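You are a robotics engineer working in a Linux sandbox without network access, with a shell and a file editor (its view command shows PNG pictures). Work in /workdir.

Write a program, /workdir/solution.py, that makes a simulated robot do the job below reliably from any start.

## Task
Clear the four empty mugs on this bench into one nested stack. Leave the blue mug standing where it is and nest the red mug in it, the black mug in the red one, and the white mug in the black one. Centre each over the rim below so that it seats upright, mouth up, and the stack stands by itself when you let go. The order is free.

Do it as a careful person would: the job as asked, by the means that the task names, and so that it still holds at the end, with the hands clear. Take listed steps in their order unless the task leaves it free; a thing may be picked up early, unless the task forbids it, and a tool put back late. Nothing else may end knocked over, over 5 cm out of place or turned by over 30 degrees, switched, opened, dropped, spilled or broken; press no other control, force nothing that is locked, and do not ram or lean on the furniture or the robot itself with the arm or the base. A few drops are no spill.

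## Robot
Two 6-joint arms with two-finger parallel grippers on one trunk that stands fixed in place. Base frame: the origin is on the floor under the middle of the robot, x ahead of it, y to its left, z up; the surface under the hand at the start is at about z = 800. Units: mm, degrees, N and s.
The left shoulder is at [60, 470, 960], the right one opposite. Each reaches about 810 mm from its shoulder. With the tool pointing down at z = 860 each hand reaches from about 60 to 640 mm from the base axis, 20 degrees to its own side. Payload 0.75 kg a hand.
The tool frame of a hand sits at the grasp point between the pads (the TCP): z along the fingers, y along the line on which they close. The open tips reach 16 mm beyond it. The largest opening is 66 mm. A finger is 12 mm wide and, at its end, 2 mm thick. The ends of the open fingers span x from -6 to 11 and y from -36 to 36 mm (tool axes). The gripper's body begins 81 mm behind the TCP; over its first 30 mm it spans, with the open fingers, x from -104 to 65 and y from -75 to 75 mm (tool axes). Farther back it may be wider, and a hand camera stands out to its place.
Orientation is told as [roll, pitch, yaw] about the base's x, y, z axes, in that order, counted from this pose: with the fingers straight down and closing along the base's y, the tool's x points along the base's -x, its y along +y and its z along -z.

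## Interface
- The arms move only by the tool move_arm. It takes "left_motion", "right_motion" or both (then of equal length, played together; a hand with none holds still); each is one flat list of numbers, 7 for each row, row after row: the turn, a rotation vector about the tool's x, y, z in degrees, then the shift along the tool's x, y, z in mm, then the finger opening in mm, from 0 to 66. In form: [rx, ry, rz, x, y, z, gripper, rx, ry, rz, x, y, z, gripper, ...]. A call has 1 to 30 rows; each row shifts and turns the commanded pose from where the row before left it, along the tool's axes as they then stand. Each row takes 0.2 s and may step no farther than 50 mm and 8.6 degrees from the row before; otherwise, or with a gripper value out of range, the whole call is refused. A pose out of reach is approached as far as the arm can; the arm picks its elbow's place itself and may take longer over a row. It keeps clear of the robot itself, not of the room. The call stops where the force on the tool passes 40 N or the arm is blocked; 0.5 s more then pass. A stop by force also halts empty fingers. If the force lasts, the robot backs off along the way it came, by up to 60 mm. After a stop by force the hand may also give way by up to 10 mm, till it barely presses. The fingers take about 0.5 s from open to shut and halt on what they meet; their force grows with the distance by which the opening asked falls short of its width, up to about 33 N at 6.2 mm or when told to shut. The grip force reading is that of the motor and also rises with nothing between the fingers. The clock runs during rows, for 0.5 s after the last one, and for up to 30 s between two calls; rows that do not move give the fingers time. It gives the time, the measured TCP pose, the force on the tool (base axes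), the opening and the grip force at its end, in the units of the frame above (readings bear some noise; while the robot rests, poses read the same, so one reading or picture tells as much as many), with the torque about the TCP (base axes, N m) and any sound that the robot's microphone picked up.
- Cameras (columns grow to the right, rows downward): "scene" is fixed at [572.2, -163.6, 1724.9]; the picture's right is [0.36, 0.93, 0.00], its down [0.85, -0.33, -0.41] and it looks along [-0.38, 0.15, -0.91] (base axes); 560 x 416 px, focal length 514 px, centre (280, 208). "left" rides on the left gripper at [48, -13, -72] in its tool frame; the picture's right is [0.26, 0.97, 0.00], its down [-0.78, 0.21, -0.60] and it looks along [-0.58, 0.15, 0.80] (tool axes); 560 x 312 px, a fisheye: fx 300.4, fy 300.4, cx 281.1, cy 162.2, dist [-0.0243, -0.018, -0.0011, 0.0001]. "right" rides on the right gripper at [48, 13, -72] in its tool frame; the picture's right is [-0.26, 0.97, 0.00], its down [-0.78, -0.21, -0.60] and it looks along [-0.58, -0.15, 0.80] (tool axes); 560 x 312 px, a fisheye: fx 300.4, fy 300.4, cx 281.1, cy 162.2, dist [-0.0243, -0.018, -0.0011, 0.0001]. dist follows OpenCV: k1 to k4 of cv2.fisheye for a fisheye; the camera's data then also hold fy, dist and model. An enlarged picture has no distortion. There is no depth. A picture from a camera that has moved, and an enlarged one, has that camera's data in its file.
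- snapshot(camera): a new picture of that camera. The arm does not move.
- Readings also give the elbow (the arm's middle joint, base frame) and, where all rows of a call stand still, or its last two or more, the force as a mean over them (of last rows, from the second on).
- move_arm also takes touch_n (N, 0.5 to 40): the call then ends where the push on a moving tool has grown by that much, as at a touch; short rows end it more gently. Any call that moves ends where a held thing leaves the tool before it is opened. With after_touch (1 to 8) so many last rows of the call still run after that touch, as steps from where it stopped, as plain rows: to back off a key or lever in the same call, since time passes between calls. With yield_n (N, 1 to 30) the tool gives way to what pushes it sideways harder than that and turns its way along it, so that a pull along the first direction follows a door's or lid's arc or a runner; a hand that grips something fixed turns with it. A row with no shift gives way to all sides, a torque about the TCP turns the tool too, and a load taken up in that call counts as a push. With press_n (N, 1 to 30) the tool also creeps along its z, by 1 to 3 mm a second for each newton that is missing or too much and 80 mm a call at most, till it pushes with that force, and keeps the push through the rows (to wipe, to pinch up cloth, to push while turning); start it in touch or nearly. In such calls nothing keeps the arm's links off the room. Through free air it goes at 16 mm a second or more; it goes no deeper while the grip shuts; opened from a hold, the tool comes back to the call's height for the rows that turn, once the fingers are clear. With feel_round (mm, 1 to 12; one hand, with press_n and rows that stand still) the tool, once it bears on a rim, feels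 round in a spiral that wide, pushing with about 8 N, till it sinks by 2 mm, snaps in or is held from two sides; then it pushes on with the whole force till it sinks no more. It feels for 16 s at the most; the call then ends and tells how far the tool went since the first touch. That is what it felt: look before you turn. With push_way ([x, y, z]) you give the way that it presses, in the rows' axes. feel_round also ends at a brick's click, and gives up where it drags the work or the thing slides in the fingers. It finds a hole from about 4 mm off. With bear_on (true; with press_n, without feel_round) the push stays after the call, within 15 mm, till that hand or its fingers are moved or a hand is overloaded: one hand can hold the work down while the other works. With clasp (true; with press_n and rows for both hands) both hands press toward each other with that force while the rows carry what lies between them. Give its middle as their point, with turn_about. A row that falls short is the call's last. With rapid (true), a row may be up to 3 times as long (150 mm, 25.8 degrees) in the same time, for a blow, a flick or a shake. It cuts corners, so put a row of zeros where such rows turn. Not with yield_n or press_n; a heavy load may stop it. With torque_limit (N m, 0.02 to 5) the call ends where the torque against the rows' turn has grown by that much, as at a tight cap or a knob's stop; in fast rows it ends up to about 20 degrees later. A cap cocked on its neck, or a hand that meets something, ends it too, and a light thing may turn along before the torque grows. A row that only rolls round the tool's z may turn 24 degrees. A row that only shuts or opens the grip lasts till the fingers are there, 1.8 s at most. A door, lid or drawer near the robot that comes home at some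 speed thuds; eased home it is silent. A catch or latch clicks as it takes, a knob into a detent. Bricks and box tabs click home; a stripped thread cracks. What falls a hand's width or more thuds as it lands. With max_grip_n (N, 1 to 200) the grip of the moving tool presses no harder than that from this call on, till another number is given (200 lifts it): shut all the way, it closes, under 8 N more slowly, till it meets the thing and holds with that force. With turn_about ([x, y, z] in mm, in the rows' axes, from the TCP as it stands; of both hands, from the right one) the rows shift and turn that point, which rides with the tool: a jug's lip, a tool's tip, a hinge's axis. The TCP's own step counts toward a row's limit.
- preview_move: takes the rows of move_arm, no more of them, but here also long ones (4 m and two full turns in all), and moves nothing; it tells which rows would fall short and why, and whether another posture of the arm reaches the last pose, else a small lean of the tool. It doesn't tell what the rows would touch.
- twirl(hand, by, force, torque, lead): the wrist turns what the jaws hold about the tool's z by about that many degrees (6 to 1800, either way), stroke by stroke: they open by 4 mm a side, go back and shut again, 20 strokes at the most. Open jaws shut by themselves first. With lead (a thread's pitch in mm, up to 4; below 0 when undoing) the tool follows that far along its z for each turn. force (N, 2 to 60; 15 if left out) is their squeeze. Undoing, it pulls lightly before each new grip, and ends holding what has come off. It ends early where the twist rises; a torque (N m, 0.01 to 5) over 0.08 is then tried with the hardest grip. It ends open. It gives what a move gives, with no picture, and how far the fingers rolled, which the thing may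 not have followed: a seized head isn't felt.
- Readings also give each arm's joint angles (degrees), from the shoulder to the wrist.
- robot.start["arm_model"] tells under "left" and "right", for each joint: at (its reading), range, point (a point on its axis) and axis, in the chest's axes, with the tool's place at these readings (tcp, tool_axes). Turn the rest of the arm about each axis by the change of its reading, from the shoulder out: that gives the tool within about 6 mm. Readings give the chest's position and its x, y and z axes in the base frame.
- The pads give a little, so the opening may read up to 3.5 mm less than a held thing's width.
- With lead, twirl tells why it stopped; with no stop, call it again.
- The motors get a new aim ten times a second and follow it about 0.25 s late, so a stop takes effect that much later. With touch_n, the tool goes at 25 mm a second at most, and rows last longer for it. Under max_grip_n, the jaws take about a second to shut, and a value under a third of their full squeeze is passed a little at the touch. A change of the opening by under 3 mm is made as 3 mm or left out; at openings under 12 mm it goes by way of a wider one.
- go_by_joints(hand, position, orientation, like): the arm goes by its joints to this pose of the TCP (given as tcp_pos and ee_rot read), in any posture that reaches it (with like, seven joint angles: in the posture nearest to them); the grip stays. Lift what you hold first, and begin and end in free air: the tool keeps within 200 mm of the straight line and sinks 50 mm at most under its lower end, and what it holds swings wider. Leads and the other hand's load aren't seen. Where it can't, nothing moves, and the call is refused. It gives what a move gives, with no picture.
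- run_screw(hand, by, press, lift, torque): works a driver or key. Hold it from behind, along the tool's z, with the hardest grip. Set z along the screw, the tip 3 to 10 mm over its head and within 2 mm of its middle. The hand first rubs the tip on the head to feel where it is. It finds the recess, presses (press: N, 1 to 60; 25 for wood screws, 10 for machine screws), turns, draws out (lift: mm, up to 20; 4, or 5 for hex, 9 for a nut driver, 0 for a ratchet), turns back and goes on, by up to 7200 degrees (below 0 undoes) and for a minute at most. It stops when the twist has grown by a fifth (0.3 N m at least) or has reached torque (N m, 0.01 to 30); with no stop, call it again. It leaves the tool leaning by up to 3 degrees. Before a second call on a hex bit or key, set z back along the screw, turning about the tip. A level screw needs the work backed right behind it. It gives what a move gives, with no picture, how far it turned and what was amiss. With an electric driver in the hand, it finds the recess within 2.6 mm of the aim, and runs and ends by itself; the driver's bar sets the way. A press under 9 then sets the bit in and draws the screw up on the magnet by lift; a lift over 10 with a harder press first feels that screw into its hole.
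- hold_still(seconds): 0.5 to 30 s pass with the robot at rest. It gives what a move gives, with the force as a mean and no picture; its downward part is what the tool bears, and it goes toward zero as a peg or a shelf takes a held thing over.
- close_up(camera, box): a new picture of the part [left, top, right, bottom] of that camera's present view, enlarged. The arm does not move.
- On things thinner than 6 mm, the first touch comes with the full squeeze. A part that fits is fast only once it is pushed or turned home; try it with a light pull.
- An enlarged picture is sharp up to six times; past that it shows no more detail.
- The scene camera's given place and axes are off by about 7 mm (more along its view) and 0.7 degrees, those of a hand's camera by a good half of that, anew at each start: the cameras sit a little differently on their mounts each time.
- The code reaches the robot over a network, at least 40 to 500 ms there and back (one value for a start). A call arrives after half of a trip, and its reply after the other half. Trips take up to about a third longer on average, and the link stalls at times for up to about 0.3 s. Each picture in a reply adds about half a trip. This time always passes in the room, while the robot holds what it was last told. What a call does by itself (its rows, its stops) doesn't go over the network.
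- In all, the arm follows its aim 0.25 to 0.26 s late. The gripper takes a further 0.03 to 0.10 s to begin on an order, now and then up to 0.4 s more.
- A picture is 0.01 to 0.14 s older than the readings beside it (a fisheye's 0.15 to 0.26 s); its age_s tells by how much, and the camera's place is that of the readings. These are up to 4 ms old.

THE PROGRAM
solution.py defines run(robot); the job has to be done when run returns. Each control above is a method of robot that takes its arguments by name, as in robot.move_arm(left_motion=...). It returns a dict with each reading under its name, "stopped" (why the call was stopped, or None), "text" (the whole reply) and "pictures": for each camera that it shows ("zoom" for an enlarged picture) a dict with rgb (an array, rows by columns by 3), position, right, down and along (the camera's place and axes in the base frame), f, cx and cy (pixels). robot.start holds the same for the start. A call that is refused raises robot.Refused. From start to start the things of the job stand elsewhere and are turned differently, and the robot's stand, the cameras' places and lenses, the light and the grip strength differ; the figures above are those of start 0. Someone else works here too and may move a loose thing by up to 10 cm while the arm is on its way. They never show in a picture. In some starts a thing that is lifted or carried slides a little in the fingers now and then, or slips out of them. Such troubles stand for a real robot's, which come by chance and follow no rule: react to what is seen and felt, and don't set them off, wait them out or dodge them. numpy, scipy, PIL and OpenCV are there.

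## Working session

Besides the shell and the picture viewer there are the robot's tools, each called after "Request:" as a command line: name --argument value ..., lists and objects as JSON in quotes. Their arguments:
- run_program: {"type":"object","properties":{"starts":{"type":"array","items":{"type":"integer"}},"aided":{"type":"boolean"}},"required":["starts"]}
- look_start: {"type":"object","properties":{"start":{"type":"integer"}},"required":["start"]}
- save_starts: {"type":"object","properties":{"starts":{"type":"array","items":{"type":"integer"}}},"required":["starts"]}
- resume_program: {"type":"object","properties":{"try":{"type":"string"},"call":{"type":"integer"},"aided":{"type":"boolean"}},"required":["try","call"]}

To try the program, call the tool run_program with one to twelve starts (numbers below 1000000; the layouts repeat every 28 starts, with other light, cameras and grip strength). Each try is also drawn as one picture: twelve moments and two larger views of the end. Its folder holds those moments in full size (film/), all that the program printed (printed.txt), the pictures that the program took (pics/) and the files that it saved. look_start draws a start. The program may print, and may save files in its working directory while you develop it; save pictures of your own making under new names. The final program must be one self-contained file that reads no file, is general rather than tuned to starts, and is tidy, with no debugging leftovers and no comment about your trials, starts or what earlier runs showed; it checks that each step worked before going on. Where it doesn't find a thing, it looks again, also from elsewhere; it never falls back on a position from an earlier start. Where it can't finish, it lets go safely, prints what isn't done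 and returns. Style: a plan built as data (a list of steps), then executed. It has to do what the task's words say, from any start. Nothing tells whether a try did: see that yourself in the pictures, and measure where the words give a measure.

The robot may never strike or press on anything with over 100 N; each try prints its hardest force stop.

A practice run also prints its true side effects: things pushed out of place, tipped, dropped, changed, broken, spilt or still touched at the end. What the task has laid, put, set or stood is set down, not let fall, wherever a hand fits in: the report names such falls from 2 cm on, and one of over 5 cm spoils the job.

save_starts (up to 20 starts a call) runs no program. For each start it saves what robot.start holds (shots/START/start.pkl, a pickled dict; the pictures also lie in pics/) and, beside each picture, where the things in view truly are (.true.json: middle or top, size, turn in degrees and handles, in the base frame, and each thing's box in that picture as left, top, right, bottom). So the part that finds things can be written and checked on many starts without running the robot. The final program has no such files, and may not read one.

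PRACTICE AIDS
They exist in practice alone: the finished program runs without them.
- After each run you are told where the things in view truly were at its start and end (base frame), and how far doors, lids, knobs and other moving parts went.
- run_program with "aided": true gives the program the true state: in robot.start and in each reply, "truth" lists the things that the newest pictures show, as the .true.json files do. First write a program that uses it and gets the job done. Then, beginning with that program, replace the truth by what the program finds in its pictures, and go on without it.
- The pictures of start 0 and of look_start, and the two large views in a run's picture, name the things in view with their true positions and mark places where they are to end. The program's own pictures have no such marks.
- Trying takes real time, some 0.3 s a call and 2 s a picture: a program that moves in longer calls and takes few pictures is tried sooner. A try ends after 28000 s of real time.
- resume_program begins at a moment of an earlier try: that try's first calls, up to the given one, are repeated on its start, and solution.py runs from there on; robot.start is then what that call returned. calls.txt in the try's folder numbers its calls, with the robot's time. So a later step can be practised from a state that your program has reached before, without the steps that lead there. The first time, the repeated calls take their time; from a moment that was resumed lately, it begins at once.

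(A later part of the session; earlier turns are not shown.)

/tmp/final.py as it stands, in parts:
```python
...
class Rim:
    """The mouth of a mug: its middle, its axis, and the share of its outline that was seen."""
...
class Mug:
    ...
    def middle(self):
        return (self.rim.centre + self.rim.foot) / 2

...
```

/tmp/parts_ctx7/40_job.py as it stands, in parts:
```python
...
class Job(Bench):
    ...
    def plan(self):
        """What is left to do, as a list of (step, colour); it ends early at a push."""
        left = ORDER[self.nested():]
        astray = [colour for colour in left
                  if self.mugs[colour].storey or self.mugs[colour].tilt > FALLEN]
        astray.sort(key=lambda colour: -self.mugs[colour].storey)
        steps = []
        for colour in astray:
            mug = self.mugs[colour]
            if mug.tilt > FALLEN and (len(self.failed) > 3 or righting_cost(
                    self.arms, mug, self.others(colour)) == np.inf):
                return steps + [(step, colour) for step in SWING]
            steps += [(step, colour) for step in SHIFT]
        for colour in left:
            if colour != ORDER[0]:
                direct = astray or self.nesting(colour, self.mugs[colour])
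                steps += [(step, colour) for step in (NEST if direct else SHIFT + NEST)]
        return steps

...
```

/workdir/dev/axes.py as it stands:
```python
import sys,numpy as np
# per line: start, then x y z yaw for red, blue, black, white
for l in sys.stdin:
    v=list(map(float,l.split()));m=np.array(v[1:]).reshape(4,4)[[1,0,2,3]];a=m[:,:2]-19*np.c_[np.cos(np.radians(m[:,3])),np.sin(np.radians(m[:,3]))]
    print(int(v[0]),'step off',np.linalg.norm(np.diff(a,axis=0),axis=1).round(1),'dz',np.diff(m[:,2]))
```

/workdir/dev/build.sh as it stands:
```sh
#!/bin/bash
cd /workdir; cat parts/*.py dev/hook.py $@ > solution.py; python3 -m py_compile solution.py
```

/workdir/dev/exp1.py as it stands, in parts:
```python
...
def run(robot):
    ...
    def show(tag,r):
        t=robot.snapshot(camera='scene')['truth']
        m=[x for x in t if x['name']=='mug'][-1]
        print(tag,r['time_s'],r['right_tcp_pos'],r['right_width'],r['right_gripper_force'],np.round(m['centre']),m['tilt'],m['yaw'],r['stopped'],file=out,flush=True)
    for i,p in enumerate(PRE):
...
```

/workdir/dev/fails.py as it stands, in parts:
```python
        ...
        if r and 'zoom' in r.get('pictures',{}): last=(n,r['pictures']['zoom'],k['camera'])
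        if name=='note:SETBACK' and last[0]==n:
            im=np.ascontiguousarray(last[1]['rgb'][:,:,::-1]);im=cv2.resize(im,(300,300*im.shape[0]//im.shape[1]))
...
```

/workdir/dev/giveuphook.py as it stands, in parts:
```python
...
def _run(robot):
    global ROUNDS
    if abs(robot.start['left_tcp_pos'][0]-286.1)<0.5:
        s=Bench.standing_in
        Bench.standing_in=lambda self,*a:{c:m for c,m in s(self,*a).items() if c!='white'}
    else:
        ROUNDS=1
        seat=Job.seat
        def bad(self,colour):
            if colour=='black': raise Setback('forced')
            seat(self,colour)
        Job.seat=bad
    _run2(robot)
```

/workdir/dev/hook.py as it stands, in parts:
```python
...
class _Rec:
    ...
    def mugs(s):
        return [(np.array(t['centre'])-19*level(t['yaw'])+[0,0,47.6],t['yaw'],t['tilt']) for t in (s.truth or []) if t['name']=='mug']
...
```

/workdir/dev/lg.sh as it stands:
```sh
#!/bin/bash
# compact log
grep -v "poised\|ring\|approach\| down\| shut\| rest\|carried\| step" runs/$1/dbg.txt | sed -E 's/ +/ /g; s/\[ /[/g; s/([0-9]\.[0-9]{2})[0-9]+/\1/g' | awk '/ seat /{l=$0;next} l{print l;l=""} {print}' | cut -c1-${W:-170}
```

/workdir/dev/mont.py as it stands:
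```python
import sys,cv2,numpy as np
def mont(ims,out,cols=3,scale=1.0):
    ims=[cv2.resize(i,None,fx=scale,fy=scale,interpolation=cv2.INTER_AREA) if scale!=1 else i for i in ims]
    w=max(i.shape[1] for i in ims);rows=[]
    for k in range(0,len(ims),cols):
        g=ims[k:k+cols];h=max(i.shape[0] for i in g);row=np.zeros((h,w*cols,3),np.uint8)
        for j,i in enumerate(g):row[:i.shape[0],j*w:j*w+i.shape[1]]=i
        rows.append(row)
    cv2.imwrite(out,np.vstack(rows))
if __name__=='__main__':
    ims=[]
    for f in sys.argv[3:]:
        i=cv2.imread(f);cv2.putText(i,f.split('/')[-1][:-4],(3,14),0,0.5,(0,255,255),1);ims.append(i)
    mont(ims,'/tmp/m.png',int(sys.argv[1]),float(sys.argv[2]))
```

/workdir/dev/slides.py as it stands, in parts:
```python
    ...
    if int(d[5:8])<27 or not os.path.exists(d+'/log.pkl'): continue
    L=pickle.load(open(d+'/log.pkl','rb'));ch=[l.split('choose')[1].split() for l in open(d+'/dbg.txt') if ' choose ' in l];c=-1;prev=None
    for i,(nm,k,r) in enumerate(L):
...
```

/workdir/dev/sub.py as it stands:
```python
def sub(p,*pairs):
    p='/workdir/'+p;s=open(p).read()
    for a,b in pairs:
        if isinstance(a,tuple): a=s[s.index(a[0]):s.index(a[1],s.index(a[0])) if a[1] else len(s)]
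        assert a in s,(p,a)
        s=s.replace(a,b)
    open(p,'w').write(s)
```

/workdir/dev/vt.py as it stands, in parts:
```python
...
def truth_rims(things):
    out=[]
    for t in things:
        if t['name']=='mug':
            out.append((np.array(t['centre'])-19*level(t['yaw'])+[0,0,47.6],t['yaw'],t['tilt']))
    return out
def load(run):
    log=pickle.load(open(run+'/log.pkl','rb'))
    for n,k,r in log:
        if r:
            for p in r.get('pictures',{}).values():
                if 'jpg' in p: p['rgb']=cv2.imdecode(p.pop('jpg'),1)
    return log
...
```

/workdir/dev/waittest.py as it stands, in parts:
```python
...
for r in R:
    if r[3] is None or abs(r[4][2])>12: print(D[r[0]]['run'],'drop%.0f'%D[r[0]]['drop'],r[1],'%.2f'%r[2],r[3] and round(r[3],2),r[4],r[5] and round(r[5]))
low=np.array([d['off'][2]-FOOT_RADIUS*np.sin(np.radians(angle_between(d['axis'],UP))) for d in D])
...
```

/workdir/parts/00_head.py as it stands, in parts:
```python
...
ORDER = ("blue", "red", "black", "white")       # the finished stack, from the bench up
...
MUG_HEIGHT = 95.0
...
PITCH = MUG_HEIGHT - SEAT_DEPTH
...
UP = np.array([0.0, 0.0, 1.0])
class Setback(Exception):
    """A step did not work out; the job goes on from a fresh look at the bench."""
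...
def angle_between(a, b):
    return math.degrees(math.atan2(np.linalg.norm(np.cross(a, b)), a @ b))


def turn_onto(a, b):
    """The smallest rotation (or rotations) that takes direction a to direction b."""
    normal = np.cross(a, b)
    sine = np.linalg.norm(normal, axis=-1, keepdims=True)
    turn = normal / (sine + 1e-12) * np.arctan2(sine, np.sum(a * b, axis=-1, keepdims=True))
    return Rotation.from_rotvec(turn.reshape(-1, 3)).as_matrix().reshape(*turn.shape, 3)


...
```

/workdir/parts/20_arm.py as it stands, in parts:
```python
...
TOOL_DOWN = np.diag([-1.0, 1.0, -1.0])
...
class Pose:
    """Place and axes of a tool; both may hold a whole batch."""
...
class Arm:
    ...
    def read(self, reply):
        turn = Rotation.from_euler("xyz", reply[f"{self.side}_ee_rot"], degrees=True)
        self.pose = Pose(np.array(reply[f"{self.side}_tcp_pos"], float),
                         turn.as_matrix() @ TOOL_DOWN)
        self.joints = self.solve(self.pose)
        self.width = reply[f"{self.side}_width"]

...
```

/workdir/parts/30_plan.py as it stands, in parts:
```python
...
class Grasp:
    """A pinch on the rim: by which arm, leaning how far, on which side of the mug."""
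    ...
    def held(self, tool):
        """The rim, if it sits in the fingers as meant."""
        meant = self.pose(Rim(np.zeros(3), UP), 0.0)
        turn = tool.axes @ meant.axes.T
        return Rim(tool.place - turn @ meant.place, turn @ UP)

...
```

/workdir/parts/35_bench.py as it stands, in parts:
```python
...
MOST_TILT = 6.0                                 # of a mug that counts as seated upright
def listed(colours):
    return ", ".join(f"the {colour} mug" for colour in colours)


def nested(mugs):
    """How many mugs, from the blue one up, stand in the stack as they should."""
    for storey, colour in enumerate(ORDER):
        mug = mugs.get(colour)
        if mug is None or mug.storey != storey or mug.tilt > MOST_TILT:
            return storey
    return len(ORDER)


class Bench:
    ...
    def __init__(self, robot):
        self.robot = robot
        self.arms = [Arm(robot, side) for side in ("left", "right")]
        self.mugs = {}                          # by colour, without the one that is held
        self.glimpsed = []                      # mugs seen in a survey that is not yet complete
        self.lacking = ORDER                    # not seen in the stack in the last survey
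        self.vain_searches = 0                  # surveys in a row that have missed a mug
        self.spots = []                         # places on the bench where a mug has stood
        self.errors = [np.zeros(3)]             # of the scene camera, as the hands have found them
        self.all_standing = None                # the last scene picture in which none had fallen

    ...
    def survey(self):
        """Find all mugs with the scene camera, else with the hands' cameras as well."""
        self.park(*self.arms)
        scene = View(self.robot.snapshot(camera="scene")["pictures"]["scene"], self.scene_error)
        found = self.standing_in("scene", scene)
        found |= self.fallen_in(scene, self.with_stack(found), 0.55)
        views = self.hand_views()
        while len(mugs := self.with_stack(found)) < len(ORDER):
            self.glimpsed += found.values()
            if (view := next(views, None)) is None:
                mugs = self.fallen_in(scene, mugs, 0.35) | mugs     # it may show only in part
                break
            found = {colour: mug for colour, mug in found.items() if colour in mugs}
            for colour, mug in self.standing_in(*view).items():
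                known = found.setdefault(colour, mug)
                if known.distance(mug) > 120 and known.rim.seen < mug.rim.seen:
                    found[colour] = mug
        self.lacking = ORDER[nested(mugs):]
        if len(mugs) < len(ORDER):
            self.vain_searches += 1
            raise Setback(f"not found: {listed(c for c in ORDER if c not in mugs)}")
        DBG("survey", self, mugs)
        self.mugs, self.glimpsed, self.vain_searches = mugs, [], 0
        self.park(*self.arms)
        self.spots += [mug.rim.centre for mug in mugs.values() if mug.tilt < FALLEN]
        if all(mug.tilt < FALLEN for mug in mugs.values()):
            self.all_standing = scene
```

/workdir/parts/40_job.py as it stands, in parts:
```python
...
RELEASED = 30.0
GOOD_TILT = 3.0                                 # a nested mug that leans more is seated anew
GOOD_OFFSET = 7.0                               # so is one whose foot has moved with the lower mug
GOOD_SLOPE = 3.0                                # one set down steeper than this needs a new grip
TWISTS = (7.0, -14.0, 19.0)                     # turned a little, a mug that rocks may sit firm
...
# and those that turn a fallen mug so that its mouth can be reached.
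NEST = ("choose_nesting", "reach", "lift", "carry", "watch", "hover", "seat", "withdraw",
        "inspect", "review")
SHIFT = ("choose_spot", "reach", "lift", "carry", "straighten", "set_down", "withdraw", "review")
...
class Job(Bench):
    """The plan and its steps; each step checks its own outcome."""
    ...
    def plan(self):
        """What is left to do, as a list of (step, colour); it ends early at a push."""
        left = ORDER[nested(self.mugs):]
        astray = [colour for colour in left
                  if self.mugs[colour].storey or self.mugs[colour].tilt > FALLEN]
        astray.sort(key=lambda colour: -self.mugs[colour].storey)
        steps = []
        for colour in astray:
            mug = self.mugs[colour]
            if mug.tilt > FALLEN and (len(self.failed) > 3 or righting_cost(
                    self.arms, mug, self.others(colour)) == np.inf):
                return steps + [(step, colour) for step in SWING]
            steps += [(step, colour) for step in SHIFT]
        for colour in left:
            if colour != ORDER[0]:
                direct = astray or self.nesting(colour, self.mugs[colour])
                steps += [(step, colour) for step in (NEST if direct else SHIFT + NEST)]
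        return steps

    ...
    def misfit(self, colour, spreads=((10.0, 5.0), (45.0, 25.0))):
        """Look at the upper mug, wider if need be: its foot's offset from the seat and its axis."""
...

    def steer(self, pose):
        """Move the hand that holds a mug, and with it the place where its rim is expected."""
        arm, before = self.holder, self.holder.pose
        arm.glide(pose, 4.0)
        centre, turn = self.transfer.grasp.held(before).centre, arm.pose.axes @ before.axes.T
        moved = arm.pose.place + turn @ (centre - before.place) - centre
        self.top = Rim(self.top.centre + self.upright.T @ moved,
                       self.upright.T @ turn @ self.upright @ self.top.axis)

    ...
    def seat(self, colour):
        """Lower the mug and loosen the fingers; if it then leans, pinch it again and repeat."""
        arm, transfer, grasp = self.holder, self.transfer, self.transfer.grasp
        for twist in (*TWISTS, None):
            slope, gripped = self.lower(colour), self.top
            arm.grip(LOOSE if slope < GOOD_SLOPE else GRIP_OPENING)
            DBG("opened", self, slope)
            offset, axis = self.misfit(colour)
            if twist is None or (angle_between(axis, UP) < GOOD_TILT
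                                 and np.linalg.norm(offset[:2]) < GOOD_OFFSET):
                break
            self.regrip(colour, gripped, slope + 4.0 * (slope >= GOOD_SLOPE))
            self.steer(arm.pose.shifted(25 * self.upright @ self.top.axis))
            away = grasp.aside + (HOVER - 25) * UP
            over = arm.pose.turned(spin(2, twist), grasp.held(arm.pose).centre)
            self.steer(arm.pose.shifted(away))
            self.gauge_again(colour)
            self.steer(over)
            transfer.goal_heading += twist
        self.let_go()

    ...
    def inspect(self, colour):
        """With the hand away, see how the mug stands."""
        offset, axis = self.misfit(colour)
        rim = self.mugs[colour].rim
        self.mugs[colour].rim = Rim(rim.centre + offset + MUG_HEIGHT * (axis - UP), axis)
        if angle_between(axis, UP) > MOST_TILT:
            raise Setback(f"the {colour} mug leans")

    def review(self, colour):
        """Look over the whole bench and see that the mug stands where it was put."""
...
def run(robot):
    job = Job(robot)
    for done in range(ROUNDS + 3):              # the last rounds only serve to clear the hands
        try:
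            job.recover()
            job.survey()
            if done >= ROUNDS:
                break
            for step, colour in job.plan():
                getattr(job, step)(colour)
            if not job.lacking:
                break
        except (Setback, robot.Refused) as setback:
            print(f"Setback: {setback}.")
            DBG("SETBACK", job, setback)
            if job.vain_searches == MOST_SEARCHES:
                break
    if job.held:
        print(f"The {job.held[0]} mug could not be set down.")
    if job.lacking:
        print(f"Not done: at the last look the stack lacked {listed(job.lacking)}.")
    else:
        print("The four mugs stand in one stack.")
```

```bash
cd /workdir; cat > dev/lowertilt.py <<'E'
exec(open('/workdir/dev/vt.py').read())
import os
R=[]
for d in sorted(glob.glob('runs/0[2-9][0-9]_start*')):
    if not os.path.exists(d+'/log.pkl') or int(d[5:8])<int(sys.argv[1]) or int(d[5:8]) in (31,33): continue
    L=pickle.load(open(d+'/log.pkl','rb'));T={};cur=None
    def flush():
        if cur and 'off' in cur:
            m=cur['off']+47.5*(cur['axis']-UP);R.append((d[5:],cur['k'],np.linalg.norm(m[:2]),np.linalg.norm(cur['off'][:2]),angle_between(cur['axis'],UP),cur['T0'],dict(T),cur['n']))
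    for n,k,r in L:
        for m in truth_rims((r or {}).get('truth') or []):
            s=(m[0][2]-895)/91
            if s>.5 and abs(m[0][2]-895-91.3*round(s))<3.5 and not(cur and round(s)==cur.get('k') and not cur['n']): T[round(s)]=m[2]
        if n=='note:choose': flush();cur=dict(T0=dict(T),n=0)
        if n=='note:opened': cur['n']+=1
        if n=='note:seat': cur.update(off=k['off'],axis=k['axis'],k=int(round((k['base'][0][2]-895)/91))+1)
    flush()
for k in (1,2,3): print(k,'middle offset pct',np.percentile([r[2] for r in R if r[1]==k and r[7]],[50,80,95,100]))
for r in R:
    if r[7] and (r[2]>3.2 or any(r[6].get(j,0)-r[5].get(j,0)>=2 for j in range(1,r[1]))): print(r[0],r[1],'mid%.1f foot%.1f tilt%.1f'%r[2:5],[r[5].get(j) for j in range(1,r[1])],[r[6].get(j) for j in range(1,r[1]+1)],r[7])
E
python3 dev/lowertilt.py 27
python3 dev/axes.py <<'E'
221 355 -48 938 -70 344 -48 847 -107 337 -45 1030 -140 333 -40 1122 -164
102 340 -36 939 136 356 -66 847 -80 368 -58 1030 -37 356 -31 1122 80
125 285 -34 938 -180 320 -28 847 15 301 -55 1030 -91 316 -29 1122 31
104 311 -91 939 -68 286 -72 847 175 299 -56 1030 107 304 -53 1121 91
22 289 -32 939 150 295 -56 847 -123 321 -40 1031 3 299 -61 1121 -99
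E
```

```text
1 middle offset pct [0.77 1.19 1.81 2.12]
2 middle offset pct [1.07 1.56 2.28 2.77]
3 middle offset pct [0.98 1.67 2.43 3.7 ]
029_start109 2 mid2.0 foot0.5 tilt1.9 [1] [3, 2] 3
029_start113 2 mid2.6 foot2.0 tilt0.9 [0] [2, 2] 1
030_start113 2 mid1.4 foot1.8 tilt0.6 [0] [4, 1] 2
032_start122 2 mid1.5 foot0.8 tilt1.0 [0] [2, 1] 2
032_start123 2 mid1.8 foot1.9 tilt0.2 [0] [2, 1] 2
032_start123 3 mid3.7 foot2.1 tilt2.0 [2, 1] [2, 10, 2] 3
034_start123 2 mid2.5 foot2.6 tilt0.2 [0] [4, 1] 2
221 step off [1.1 4.  2. ] dz [91. 92. 92.]
102 step off [2.1 2.8 3.1] dz [92. 91. 92.]
125 step off [2.6 3.3 3.2] dz [91. 92. 92.]
104 step off [1.1 1.  2.2] dz [92. 91. 91.]
22 step off [1.4 3.5 1.2] dz [92. 92. 90.]
```

```bash
cd /workdir; python3 - <<'E'
exec(open('/workdir/dev/sub.py').read())
s=open('parts/40_job.py').read().replace('nested(self.mugs)','self.nested');open('parts/40_job.py','w').write(s)
sub('parts/40_job.py',
('''GOOD_TILT = 3.0                                 # a nested mug that leans more is seated anew
GOOD_OFFSET = 7.0                               # so is one whose foot has moved with the lower mug
''','''# A nested mug that leans more is seated anew; the higher the stack, the more that may upset it.
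GOOD_TILTS = {"red": 3.0, "black": 4.0, "white": 4.5}
GOOD_DRIFT = 7.0                                # so is one that has taken the lower rim along
MOST_DRIFT = 9.5                                # that much tilts the lower mug by MOST_TILT
'''),
('''    def steer(self, pose):''','''    def drift(self, offset, axis):
        """How far a seated mug has moved with the lower one; it rocks about its own middle."""
        return np.linalg.norm((offset + MUG_HEIGHT / 2 * (axis - self.upright @ self.base.axis))[:2])

    def steer(self, pose):'''),
('''            if twist is None or (angle_between(axis, UP) < GOOD_TILT
                                 and np.linalg.norm(offset[:2]) < GOOD_OFFSET):''',
'''            if twist is None or (angle_between(axis, UP) < GOOD_TILTS[colour]
                                 and self.drift(offset, axis) < GOOD_DRIFT):'''),
('''        if angle_between(axis, UP) > MOST_TILT:
            raise Setback(f"the {colour} mug leans")
''','''        if angle_between(axis, UP) > MOST_TILT or self.drift(offset, axis) > MOST_DRIFT:
            raise Setback(f"the {colour} mug does not sit straight")
        self.nested += 1
'''),
('''        print(f"Not done: at the last look the stack lacked {listed(job.lacking)}.")''',
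 '''        print(f"Not done. Not seen to be well seated in the stack: {listed(job.lacking)}.")'''))
sub('parts/35_bench.py',
('''def nested(mugs):
    """How many mugs, from the blue one up, stand in the stack as they should."""''',
'''def in_order(mugs):
    """How many mugs, from the blue one up, stand upright at their places in the stack."""'''),
('''        self.lacking = ORDER                    # not seen in the stack in the last survey
''','''        self.nested = 0                         # so many, from the bench up, are known to sit well
        self.lacking = ORDER                    # the others, as of the last survey
'''),
('''        self.lacking = ORDER[nested(mugs):]
''','''        nested = min(in_order(mugs), max(self.nested, 1))
        self.lacking = ORDER[nested:]
'''),
('''        self.mugs, self.glimpsed, self.vain_searches = mugs, [], 0
''','''        self.mugs, self.glimpsed, self.vain_searches = mugs, [], 0
        # To lift a mug off may tip those under it, so a faulty stack comes down altogether.
        faulty = any(mugs[colour].storey for colour in self.lacking)
        self.nested = min(nested, 1) if faulty else nested
'''))
E
awk 'length>100' parts/*.py; grep -n "nested" parts/*.py
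```

```text
        return np.linalg.norm((offset + MUG_HEIGHT / 2 * (axis - self.upright @ self.base.axis))[:2])
parts/00_head.py:36:SEAT_DEPTH = 4.5                                # of a nested foot below the rim that holds it
parts/35_bench.py:30:        self.nested = 0                         # so many, from the bench up, are known to sit well
parts/35_bench.py:171:        nested = min(in_order(mugs), max(self.nested, 1))
parts/35_bench.py:172:        self.lacking = ORDER[nested:]
parts/35_bench.py:180:        self.nested = min(nested, 1) if faulty else nested
parts/40_job.py:6:# A nested mug that leans more is seated anew; the higher the stack, the more that may upset it.
parts/40_job.py:36:        left = ORDER[self.nested:]
parts/40_job.py:70:            if k < max(self.nested, 1):
parts/40_job.py:204:        if self.nested != ORDER.index(colour) or any(
parts/40_job.py:206:                for name in ORDER[self.nested:]):
parts/40_job.py:393:        self.nested += 1
```

```bash
cd /workdir; python3 - <<'E'
exec(open('/workdir/dev/sub.py').read())
sub('parts/40_job.py',
('''"hover", "seat", "withdraw",
        "inspect", "review")''','''"hover", "seat", "inspect",
        "withdraw", "inspect", "review")'''),
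('''        return np.linalg.norm((offset + MUG_HEIGHT / 2 * (axis - self.upright @ self.base.axis))[:2])
''','''        shift = offset + MUG_HEIGHT / 2 * (axis - self.upright @ self.base.axis)
        return np.linalg.norm(shift[:2])
'''),
('''        """With the hand away, see how the mug stands."""
        offset, axis = self.misfit(colour)
        rim = self.mugs[colour].rim
        self.mugs[colour].rim = Rim(rim.centre + offset + MUG_HEIGHT * (axis - UP), axis)
        if angle_between(axis, UP) > MOST_TILT or self.drift(offset, axis) > MOST_DRIFT:
            raise Setback(f"the {colour} mug does not sit straight")
        self.nested += 1
''','''        """See how the mug stands by itself; only then does it count as nested."""
        offset, axis = self.misfit(colour)
        centre = self.transfer.goal.centre + offset + MUG_HEIGHT * (axis - UP)
        self.mugs[colour].rim = Rim(centre, axis)
        straight = angle_between(axis, UP) <= MOST_TILT and self.drift(offset, axis) <= MOST_DRIFT
        self.nested = ORDER.index(colour) + int(straight)
        if not straight:
            raise Setback(f"the {colour} mug does not sit straight")
'''))
E
awk 'length>100' parts/*.py
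cat > dev/leanhook.py <<'E'
# practice only: declares the white mug crooked once, so that the stack is taken down and rebuilt
_run2=_run
def _run(robot):
    insp=Job.inspect;todo=[0,1]
    def bad(self,colour):
        insp(self,colour)
        if colour=='white' and todo and todo.pop()==0:
            self.nested-=1;raise Setback('forced')
    Job.inspect=bad
    _run2(robot)
E
sh dev/build.sh dev/leanhook.py
```

```text
(no output)
```

Request:
run_program --starts '[226,123,235,230,200,15]' --aided true

```text
start 226: the program ran to its end; ended at 850 s after 519 calls; force stops 3, the hardest at 40 N; side effects: none; picture: runs/042_start226/film.png
truly, at the start (base frame, mm): mug middle [359.0, 204.0, 847.0], turned -30.0 degrees; mug middle [379.0, 30.0, 847.0], turned 17.0 degrees; mug middle [523.0, 24.0, 847.0], turned 92.0 degrees; mug middle [453.0, -200.0, 847.0], turned 26.0 degrees; rehearsal cassette middle [607.0, -150.0, 805.0], turned -89.0 degrees
truly, at the end (base frame, mm): mug middle [372.0, 8.0, 938.0], turned -60.0 degrees; mug middle [379.0, 30.0, 847.0], turned 19.0 degrees; mug middle [361.0, 39.0, 1030.0], turned 94.0 degrees; mug middle [347.0, 34.0, 1121.0], turned 139.0 degrees
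truly, parts that move: session bench purple drawer slides from 0 (shut) to 340 (open) mm: 0 at the start, 0 to 0 on the way, 0 at the end; session bench black drawer slides from 0 (shut) to 340 (open) mm: 0 at the start, 0 to 0 on the way, 0 at the end; lead tester power switch turns from 0 (shut) to 50 (open) degrees: -0 at the start, -0 to -0 on the way, -0 at the end; session bench grey drawer slides from 0 (shut) to 340 (open) mm: 0 at the start, 0 to 0 on the way, 0 at the end; television remote mute button slides from 0 (shut) to 3 (open) mm: -0 at the start, -0 to -0 on the way, -0 at the end; lead tester test button slides from 0 (shut) to 3 (open) mm: -0 at the start, -0 to -0 on the way, -0 at the end
Setback: the left arm does not get to its place.
Setback: forced.
The four mugs stand in one stack.

start 123: the program ran to its end; ended at 797 s after 480 calls; force stops 0; side effects: none; picture: runs/042_start123/film.png
truly, at the start (base frame, mm): mug middle [410.0, 331.0, 847.0], turned 152.0 degrees; mug middle [409.0, -57.0, 847.0], turned -81.0 degrees; mug middle [507.0, 114.0, 847.0], turned 47.0 degrees; mug middle [478.0, -309.0, 847.0], turned -92.0 degrees; blue second plug middle [602.0, 208.0, 807.0], turned 0.0 degrees; rehearsal cassette middle [607.0, -150.0, 805.0], turned -89.0 degrees
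truly, at the end (base frame, mm): mug middle [392.0, -50.0, 939.0], turned -141.0 degrees; mug middle [409.0, -56.0, 847.0], turned -80.0 degrees; mug middle [421.0, -31.0, 1030.0], turned 29.0 degrees; mug middle [412.0, -56.0, 1121.0], turned -76.0 degrees
truly, parts that move: session bench black drawer slides from 0 (shut) to 340 (open) mm: 0 at the start, 0 to 0 on the way, 0 at the end; session bench purple drawer slides from 0 (shut) to 340 (open) mm: 0 at the start, 0 to 0 on the way, 0 at the end; lead tester test button slides from 0 (shut) to 3 (open) mm: -0 at the start, -0 to -0 on the way, -0 at the end; session bench grey drawer slides from 0 (shut) to 340 (open) mm: 0 at the start, 0 to 0 on the way, 0 at the end; television remote mute button slides from 0 (shut) to 3 (open) mm: -0 at the start, -0 to -0 on the way, -0 at the end; television remote power button slides from 0 (shut) to 3 (open) mm: -0 at the start, -0 to -0 on the way, -0 at the end; headphone amplifier power switch turns from 0 (shut) to 50 (open) degrees: -0 at the start, -0 to -0 on the way, -0 at the end; cassette play key slides from 0 (shut) to 3 (open) mm: -0 at the start, -0 to -0 on the way, -0 at the end
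Setback: forced.
The four mugs stand in one stack.

start 235: the program ran to its end; ended at 1094 s after 665 calls; force stops 0; side effects: mug2 tipped; picture: runs/042_start235/film.png
truly, at the start (base frame, mm): mug middle [410.0, 331.0, 847.0], turned 152.0 degrees; mug middle [409.0, -57.0, 847.0], turned -81.0 degrees; mug middle [507.0, 114.0, 847.0], turned 47.0 degrees; mug middle [478.0, -309.0, 847.0], turned -92.0 degrees; blue second plug middle [602.0, 208.0, 807.0], turned 0.0 degrees; rehearsal cassette middle [607.0, -150.0, 805.0], turned -89.0 degrees
truly, at the end (base frame, mm): mug middle [401.0, -57.0, 938.0], turned -103.0 degrees; mug middle [409.0, -55.0, 847.0], turned -76.0 degrees; mug middle [422.0, -43.0, 1030.0], turned 1.0 degrees
truly, parts that move: session bench black drawer slides from 0 (shut) to 340 (open) mm: 0 at the start, 0 to 0 on the way, 0 at the end; session bench purple drawer slides from 0 (shut) to 340 (open) mm: 0 at the start, 0 to 0 on the way, 0 at the end; lead tester test button slides from 0 (shut) to 3 (open) mm: -0 at the start, -0 to -0 on the way, -0 at the end; cassette record key slides from 0 (shut) to 3 (open) mm: -0 at the start, -0 to -0 on the way, -0 at the end; lead tester power switch turns from 0 (shut) to 50 (open) degrees: -0 at the start, -0 to -0 on the way, -0 at the end; television remote mute button slides from 0 (shut) to 3 (open) mm: -0 at the start, -0 to -0 on the way, -0 at the end; television remote source button slides from 0 (shut) to 3 (open) mm: -0 at the start, -0 to -0 on the way, -0 at the end; headphone amplifier power switch turns from 0 (shut) to 50 (open) degrees: -0 at the start, -0 to -0 on the way, -0 at the end
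Setback: forced.
Setback: the right arm was stopped (stopped in row 7 (right hand): the held thing left the tool; the commanded pose is now the measured one).
Setback: not found: the white mug.
Setback: not found: the white mug.
Setback: not found: the white mug.
Not done. Not seen to be well seated in the stack: the white mug.

start 230: the program ran to its end; ended at 823 s after 467 calls; force stops 0; side effects: none; picture: runs/042_start230/film.png
truly, at the start (base frame, mm): mug middle [285.0, 95.0, 847.0], turned 127.0 degrees; mug middle [329.0, -134.0, 847.0], turned 130.0 degrees; mug middle [478.0, -48.0, 847.0], turned 121.0 degrees; mug middle [422.0, -362.0, 847.0], turned 60.0 degrees; blue second plug middle [552.0, 108.0, 807.0], turned 0.0 degrees; blue patch lead middle [590.0, -37.0, 804.0]; session bench purple drawer middle [406.0, -80.0, 678.0], slid to 0.0 (shut 0.0, open 340.0); blue first plug middle [627.0, 118.0, 807.0], turned 0.0 degrees; rehearsal cassette middle [557.0, -250.0, 805.0], turned -89.0 degrees
truly, at the end (base frame, mm): mug middle [330.0, -124.0, 939.0], turned 109.0 degrees; mug middle [329.0, -124.0, 847.0], turned 114.0 degrees; mug middle [335.0, -122.0, 1030.0], turned 90.0 degrees; mug middle [318.0, -133.0, 1121.0], turned 160.0 degrees; red foam windscreen middle [552.0, -525.0, 835.0]
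truly, parts that move: session bench purple drawer slides from 0 (shut) to 340 (open) mm: 0 at the start, 0 to 0 on the way, 0 at the end; lead tester test button slides from 0 (shut) to 3 (open) mm: -0 at the start, -0 to -0 on the way, -0 at the end; lead tester power switch turns from 0 (shut) to 50 (open) degrees: -0 at the start, -0 to -0 on the way, -0 at the end; television remote mute button slides from 0 (shut) to 3 (open) mm: -0 at the start, -0 to -0 on the way, -0 at the end; cassette record key slides from 0 (shut) to 3 (open) mm: -0 at the start, -0 to -0 on the way, -0 at the end; cassette play key slides from 0 (shut) to 3 (open) mm: -0 at the start, -0 to -0 on the way, -0 at the end
Setback: forced.
The four mugs stand in one stack.

start 200: the program ran to its end; ended at 1129 s after 634 calls; force stops 0; side effects: none; picture: runs/042_start200/film.png
truly, at the start (base frame, mm): mug middle [305.0, 267.0, 847.0], turned 90.0 degrees; mug middle [324.0, 69.0, 847.0], turned -16.0 degrees; mug middle [469.0, 55.0, 847.0], turned 69.0 degrees; mug middle [379.0, -178.0, 847.0], turned 105.0 degrees; blue second plug middle [552.0, 208.0, 807.0], turned 0.0 degrees; rehearsal cassette middle [557.0, -150.0, 805.0], turned -89.0 degrees; blue patch lead middle [590.0, 63.0, 804.0]; blue first plug middle [627.0, 218.0, 807.0], turned 0.0 degrees; session bench purple drawer middle [406.0, 20.0, 678.0], slid to 0.0 (shut 0.0, open 340.0)
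truly, at the end (base frame, mm): mug middle [290.0, 77.0, 939.0], turned 176.0 degrees; mug middle [324.0, 70.0, 847.0], turned -21.0 degrees; mug middle [323.0, 65.0, 1030.0], turned -31.0 degrees; mug middle [324.0, 81.0, 1122.0], turned 23.0 degrees; red foam windscreen middle [552.0, -425.0, 835.0]
truly, parts that move: session bench purple drawer slides from 0 (shut) to 340 (open) mm: 0 at the start, 0 to 0 on the way, 0 at the end; session bench black drawer slides from 0 (shut) to 340 (open) mm: 0 at the start, 0 to 0 on the way, 0 at the end; lead tester test button slides from 0 (shut) to 3 (open) mm: -0 at the start, -0 to -0 on the way, -0 at the end; lead tester power switch turns from 0 (shut) to 50 (open) degrees: -0 at the start, -0 to -0 on the way, -0 at the end; cassette record key slides from 0 (shut) to 3 (open) mm: -0 at the start, -0 to -0 on the way, -0 at the end; cassette play key slides from 0 (shut) to 3 (open) mm: -0 at the start, -0 to -0 on the way, -0 at the end; session bench grey drawer slides from 0 (shut) to 340 (open) mm: 0 at the start, 0 to 0 on the way, 0 at the end
Setback: forced.
Setback: the left arm was stopped (stopped in row 7 (left hand): the held thing left the tool; the commanded pose is now the measured one).
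The four mugs stand in one stack.

start 15: the program ran to its end; ended at 966 s after 647 calls; force stops 0; side effects: mug0 tipped; mug1 tipped; mug1 was pushed out of place; picture: runs/042_start15/film.png
truly, at the start (base frame, mm): mug middle [440.0, 143.0, 847.0], turned 145.0 degrees; mug middle [368.0, -32.0, 847.0], turned -115.0 degrees; mug middle [518.0, -37.0, 847.0], turned -99.0 degrees; mug middle [443.0, -208.0, 847.0], turned 1.0 degrees; blue second plug middle [602.0, 158.0, 807.0], turned 0.0 degrees; rehearsal cassette middle [607.0, -200.0, 805.0], turned -89.0 degrees
truly, at the end (base frame, mm): mug middle [587.0, -109.0, 849.0], turned -155.0 degrees; mug middle [440.0, -82.0, 831.0], turned -110.0 degrees; mug middle [453.0, 107.0, 847.0], turned -28.0 degrees; mug middle [436.0, -192.0, 847.0], turned 16.0 degrees
truly, parts that move: session bench purple drawer slides from 0 (shut) to 340 (open) mm: 0 at the start, 0 to 0 on the way, 0 at the end; lead tester test button slides from 0 (shut) to 3 (open) mm: -0 at the start, -0 to -0 on the way, -0 at the end; session bench black drawer slides from 0 (shut) to 340 (open) mm: 0 at the start, 0 to 0 on the way, 0 at the end; lead tester power switch turns from 0 (shut) to 50 (open) degrees: -0 at the start, -0 to -0 on the way, -0 at the end; session bench grey drawer slides from 0 (shut) to 340 (open) mm: 0 at the start, 0 to 0 on the way, 0 at the end; cassette record key slides from 0 (shut) to 3 (open) mm: -0 at the start, -0 to -0 on the way, -0 at the end
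Setback: the right arm was stopped (stopped in row 5 (right hand): the held thing left the tool; the commanded pose is now the measured one).
Setback: the right arm was stopped (stopped in row 5 (right hand): the held thing left the tool; the commanded pose is now the measured one).
Setback: the right arm was stopped (stopped in row 4 (right hand): the held thing left the tool; the commanded pose is now the measured one).
Setback: not found: the red mug.
Setback: not found: the red mug.
Setback: not found: the red mug.
Not done. Not seen to be well seated in the stack: the blue mug, the red mug, the black mug, the white mug.
```

```bash
cd /workdir; W=200 sh dev/lg.sh 042_start15 | head -60
```

```text
 7 7.9 survey white [430 -203 895] h2 t0 red [459 140 895] h146 t0 black [526 -13 895] h262 t0 blue [380 -10 895] h246 t0 T:(455 132 894 t0) (376 -14 894 t0) (520 -18 894 t0) (424 -208 894 t0)
 7 7.9 choose left 25.0 1 -70.0 -30.0 goal [380.3 -9.9 985.5] cost6.4
 18 40.3 lifted tcp [492. 143.1 917.1] w6.1 F[21. -12. -3.]
 25 56.2 watch seen1.00 1.00 [372.2 -15.4 896.3] [372.2 -15.4 896. ] [1.1 -1.3] [1. -1.2]
 26 56.2 hover 0.76 43 tcp [401. 117.4 1012.9] w5.1 F[-5. 8. -5.]
 39 74.7 seat off [0.2 0.1 1.6] tilt [0. -0.1] seen0.78 tcp [400.5 19.1 975.8] w5.1 F[4. -10. 9.] T:(377 -16 986 t1) (376 -14 895 t0)
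 40 77.6 opened 0 tcp [400.5 19.2 975.7] w16.0 F[-1. 2. -1.]
 45 82.8 seat off [0.4 -0.1 1.6] tilt [-1.2 0.1] seen0.99 tcp [400.3 20. 1045.4] w30.1 F[-2. 5. -11.] 
 60 96.4 survey white [427 -206 895] h2 t0 black [524 -15 895] h262 t0 blue [378 -12 895] h246 t0 red [376 -14 986] h186 t1 
 60 96.4 choose left 45.0 1 -50.0 -40.0 goal [374.6 -13.7 1076. ] cost11.2
 71 127.4 lifted tcp [552. -2.5 916.5] w8.3 F[22. -21. -6.]
 78 143.6 watch seen1.00 0.99 [371. -15. 991.8] [371.2 -15.1 991.9] [-0.4 -1.5] [-0.3 -1.4]
 79 143.6 hover None 22 tcp [397.2 109.8 1124.1] w7.4 F[4. -2. -7.]
 87 159.1 seat off [0.2 -1.1 2.9] tilt [0.3 -0.1] seen0.76 tcp [407.2 9.1 1070.6] w7.4 F[16. -22. 6.] T:(375 -18 1080 t1)
 88 161.3 opened 0 tcp [406.8 9.8 1075.3] w16.3 F[9. -13. 3.]
 93 167.2 seat off [-0.4 -0.8 0. ] tilt [0.1 0.1] seen0.97 tcp [404.9 8.4 1140.5] w30.4 F[-14. 22. -16.] 
109 180.6 survey white [424 -208 895] h2 t0 blue [375 -15 895] h246 t0 red [373 -16 986] h186 t1 black [373 -19 1076] h272 t0 
109 180.6 choose right 45.0 1 110.0 70.0 goal [372.7 -19.1 1166.5] cost9.0
119 213.5 lifted tcp [392. -214.2 920.5] w3.5 F[-1. 0. -14.]
126 231.3 watch seen0.99 0.99 [388.9 -6.9 1071.8] [389. -6.8 1071.7] [-0.4 -2.3] [-0.4 -2.3]
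127 231.3 hover 0.69 19 tcp [347.2 -101.8 1203.4] w3.5 F[-4. -6. -7.]
135 250.6 seat off [-9.5 3.5 4.9] tilt [5.3 -2.3] seen0.71 tcp [338.4 -9.8 1190.6] w3.8 F[13. 19. 10.] T:(374 -17 1077 t0) (369 -17 1169 t6)
136 253.4 SETBACK the right arm was stopped (stopped in row 5 (right hand): the held thing left the tool; the commanded pose is now the measured one) tcp [340.7 -10.3 1210.3] w0.0 F[3. 5. 6.]
156 271.6 survey blue [378 -16 895] h246 t0 red [376 -17 986] h186 t1 black [375 -20 1076] h272 t0 white [390 -30 1166] h328 t0 T:(374 -18 1077 t2) (374 -20 1164 t18)
156 271.6 choose right 45.0 1 70.0 110.0 goal [420. -200. 895.] cost7.0
168 312.5 lifted tcp [367.8 -12.7 1198.9] w8.0 F[-17. -17. -19.]
170 319.7 lean 45.0 35 tcp [385.8 -205.2 918. ] w7.0 F[3. -0. 4.]
172 323.3 lean 35.10 35 tcp [388.5 -205.7 918.2] w7.0 F[-1. -1. -11.]
196 341.8 survey white [424 -199 895] h16 t0 blue [380 -17 895] h246 t0 red [378 -18 986] h186 t1 black [383 -20 1076] h272 t0 T:(377 -15 986 t0) (377 -16 1077 t3) (417 -197 894 t0)
196 341.8 choose left 45.0 1 -40.0 0.0 goal [440. 120. 895.] cost4.4
210 392.2 lifted tcp [417.5 7.8 1106.8] w5.8 F[1. -2. -7.]
212 399.4 lean 45.0 47 tcp [444. 154.3 916.2] w5.8 F[-10. 13. -1.]
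233 413.4 survey white [424 -198 895] h16 t0 black [442 117 895] h332 t0 blue [380 -16 895] h246 t0 red [383 -20 986] h186 t1 T:(377 -16 987 t4) (436 115 894 t0)
233 413.4 choose right 15.0 -1 20.0 30.0 goal [500. -80. 895.] cost4.3
246 449.4 lifted tcp [398.6 -55.9 1005.4] w4.8 F[-2. -2. -12.]
248 454.9 lean 15.0 17 tcp [519.6 -110.4 911. ] w5.1 F[3. 4. 5.]
270 469.5 survey black [441 116 895] h332 t0 white [424 -199 895] h16 t0 red [509 -78 895] h192 t0 blue [382 -14 895] h240 t0 T:(505 -76 894 t0) (378 -11 894 t0)
270 469.5 choose right 25.0 -1 20.0 30.0 goal [382.2 -13.8 985.5] cost7.5
286 508.7 lifted tcp [522.2 -115.8 909.4] w5.4 F[0. 1. -12.]
287 512.7 SETBACK the right arm was stopped (stopped in row 5 (right hand): the held thing left the tool; the commanded pose is now the measured one) tcp [539.5 -110.5 960.1] w0.0 F[-8. -6. -3.]
303 521.6 survey red [548 -121 895] h172 t0 black [441 116 895] h332 t0 white [424 -199 895] h16 t0 blue [382 -14 895] h240 t0 T:(543 -119 894 t0)
303 521.6 choose right 35.0 1 10.0 100.0 goal [381.9 -13.8 985.5] cost8.1
310 556.7 lifted tcp [544.2 -88.7 916.3] w3.5 F[-0. -0. -10.]
317 574.6 watch seen0.99 0.99 [376.9 -0.7 884.3] [377. -0.9 883.8] [0.1 -2.5] [0.1 -2.6]
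318 574.6 hover 0.88 8 tcp [343.7 -114.8 1020.5] w3.5 F[8. 7. -4.]
322 582.1 seat off [-11. 12.2 32.7] tilt [6.8 -1. ] seen0.88 tcp [344.1 -13. 1040.3] w3.5 F[-14. -17. -11.] 
323 585.6 SETBACK the right arm was stopped (stopped in row 4 (right hand): the held thing left the tool; the commanded pose is now the measured one) tcp [344.4 -21. 1032.9] w0.0 F[3. 2. 2.]
430 696.6 SETBACK not found: the red mug 
538 821.6 SETBACK not found: the red mug 
647 953.3 SETBACK not found: the red mug 
```

View /workdir/runs/042_start15/film.png

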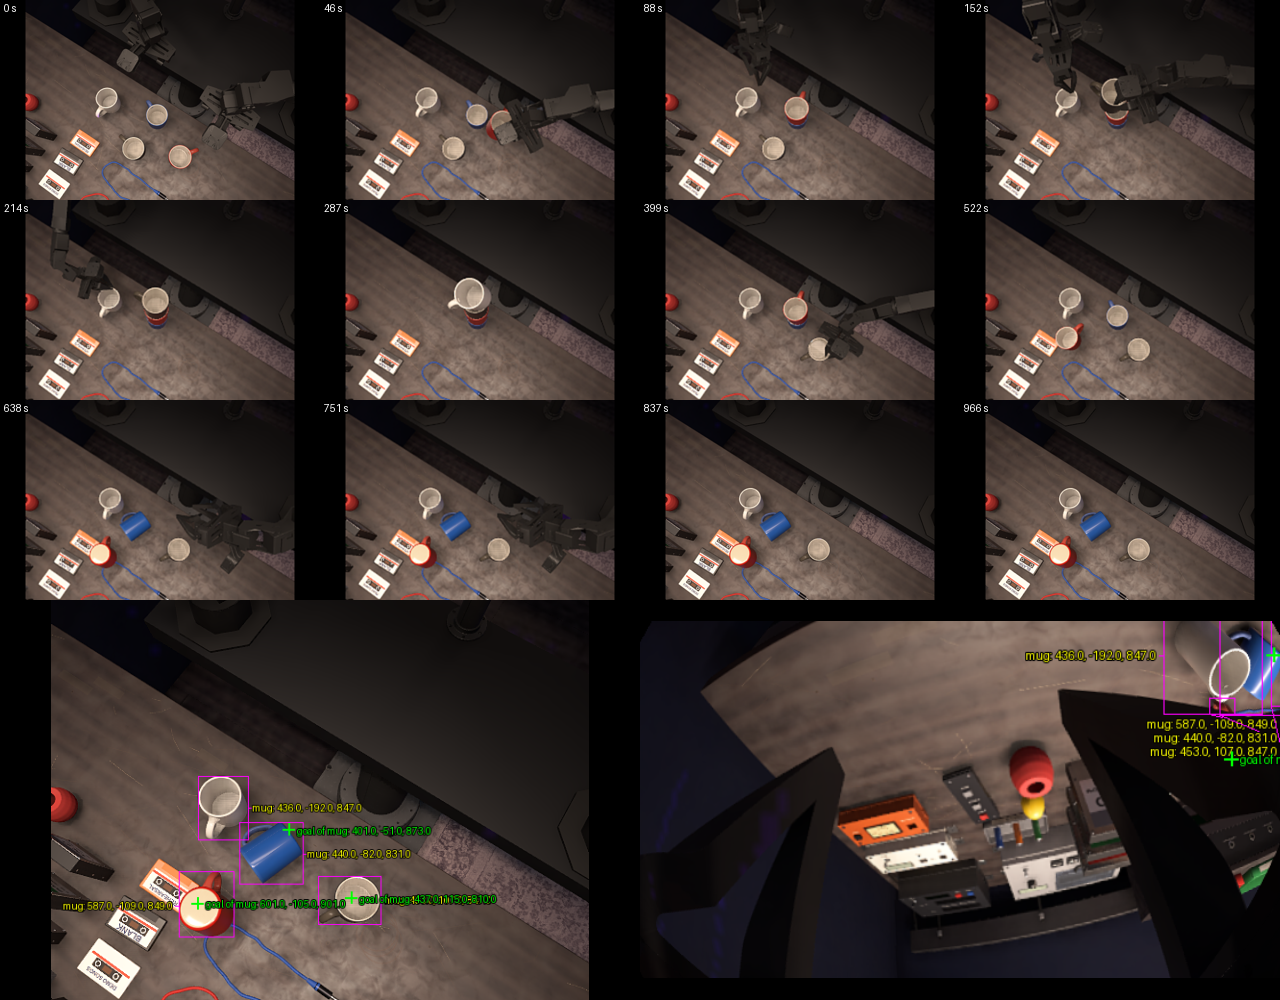

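```bash
cd /workdir; cat > dev/pinchdata.py <<'E'
exec(open('/workdir/dev/vt.py').read())
import os,re
D=[]
for d in sorted(glob.glob('runs/0[2-9][0-9]_start*')):
    if int(d[5:8])<27 or int(d[5:8]) in (31,33,40) or not os.path.exists(d+'/log.pkl'): continue
    L=pickle.load(open(d+'/log.pkl','rb'));T=open(d+'/dbg.txt').read().split('\n')
    ch=[l.split('choose')[1].replace('[',' ').replace(']',' ').split() for l in T if ' choose ' in l];sb=[l for l in T if 'SETBACK' in l];c=-1;cur=None;b=-1;n=0
    for i,(nm,k,r) in enumerate(L):
        if not nm.startswith('note') and nm!='start': n+=1
        if r and 'left_tcp_pos' in r: last=r
        if nm=='note:choose':
            c+=1;s=ch[c][0];cur=dict(run=d[5:],lean=float(ch[c][1]),side=int(ch[c][2]),arm=s,z=float(ch[c][8]),n=n,end='');D.append(cur)
        if cur is None: continue
        pose=lambda r:Pose(np.array(r[s+'_tcp_pos']),Rotation.from_euler('xyz',r[s+'_ee_rot'],degrees=True).as_matrix()@TOOL_DOWN)
        for tag in ('shut','lifted','carried'):
            if nm=='note:'+tag and tag not in cur: cur[tag]=last[s+'_width'];cur[tag+'_n']=n;cur[tag+'_f']=last[s+'_gripper_force']
        if nm=='note:seat' and 'drop' not in cur:
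            g=Grasp(None,cur['lean'],cur['side']);U=turn_onto(k['base'][1],UP)
            cur['drop']=g.held(pose(last)).centre[2]-cur['z']-((U@(k['top'][0]-k['base'][0]))[2]-PITCH)
        if nm=='note:SETBACK':
            b+=1
            if 'left the tool' in sb[b] and not cur['end']: cur['end']='OUT'
D=[d for d in D if 'shut' in d];pickle.dump(D,open('/tmp/pinch.pkl','wb'))
print(len(D))
for lean in (15,25,35,45):
    A=[d for d in D if d['lean']==lean and d.get('drop',99)<10]
    print(lean,len(A),[ (t,np.percentile([d[t] for d in A],[0,10,50,90]).round(1).tolist()) for t in ('shut','lifted','carried')])
for d in sorted(D,key=lambda d:-d.get('drop',0)):
    if d.get('drop',0)>12 or d['end']: print(d['run'],d['n'],int(d['lean']),d['shut'],d.get('lifted'),d.get('carried'),'drop%.0f'%d.get('drop',np.nan),d['end'])
E
python3 dev/pinchdata.py
```

```text
254
15 27 [('shut', [3.6, 3.7, 4.9, 5.2]), ('lifted', [3.6, 3.7, 4.8, 5.2]), ('carried', [3.6, 3.6, 4.8, 5.2])]
25 30 [('shut', [4.3, 4.4, 5.5, 6.2]), ('lifted', [4.1, 4.4, 5.4, 6.1]), ('carried', [3.9, 4.3, 5.2, 6.0])]
35 40 [('shut', [5.0, 5.7, 6.8, 7.2]), ('lifted', [4.5, 5.3, 6.6, 7.2]), ('carried', [4.2, 4.8, 6.4, 7.0])]
45 71 [('shut', [6.4, 7.5, 8.2, 8.9]), ('lifted', [4.6, 5.5, 7.4, 8.4]), ('carried', [4.2, 5.2, 7.2, 8.4])]
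042_start15 303 35 7.4 3.5 3.5 drop34 OUT
028_start102 142 45 5.1 5.1 4.6 drop31 
042_start15 109 45 8.0 3.5 3.5 drop30 OUT
034_start125 7 25 5.6 5.6 4.4 drop29 
028_start104 110 35 7.4 3.6 3.6 drop28 
028_start103 57 35 6.3 3.4 3.4 drop28 
027_start22 126 35 6.9 3.5 3.5 drop27 
042_start230 8 25 4.4 4.6 3.5 drop23 
029_start105 9 35 6.1 5.8 3.6 drop22 
029_start106 57 25 6.1 6.1 4.9 drop21 
042_start200 578 45 8.0 3.4 3.4 drop17 
032_start114 90 45 8.3 6.9 3.9 drop17 
028_start105 8 35 7.4 12.1 4.6 drop17 
042_start230 121 35 6.4 4.4 4.4 drop16 
034_start130 56 45 7.6 7.1 7.1 drop15 
030_start108 80 45 8.0 6.5 4.9 drop14 
039_start102 65 45 7.6 7.0 6.5 drop14 
029_start105 135 45 8.0 4.8 3.8 drop13 
039_start102 9 35 7.3 7.3 7.3 drop13 
042_start230 349 15 4.8 4.6 4.6 drop13 
034_start130 8 35 7.3 7.1 7.1 drop12 
027_start2 167 45 6.4 5.8 None dropnan OUT
028_start102 115 45 7.8 6.5 None dropnan OUT
028_start2 7 15 4.0 4.0 None dropnan OUT
028_start2 169 35 6.6 3.6 None dropnan OUT
029_start108 106 45 8.4 8.4 None dropnan OUT
030_start108 7 25 6.5 5.3 None dropnan OUT
030_start114 152 45 7.8 4.6 None dropnan OUT
030_start115 136 35 6.5 6.4 None dropnan OUT
030_start118 7 25 4.3 4.3 None dropnan OUT
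030_start118 35 15 4.9 4.9 None dropnan OUT
030_start118 112 25 6.5 6.3 None dropnan OUT
034_start125 60 35 7.8 None None dropnan OUT
034_start125 134 45 8.4 8.0 None dropnan OUT
034_start130 103 45 8.1 8.1 None dropnan OUT
039_start22 114 45 8.7 8.1 None dropnan OUT
042_start15 270 25 5.4 5.4 None dropnan OUT
042_start200 444 35 6.5 14.4 None dropnan OUT
042_start235 375 45 7.4 7.4 None dropnan OUT
```

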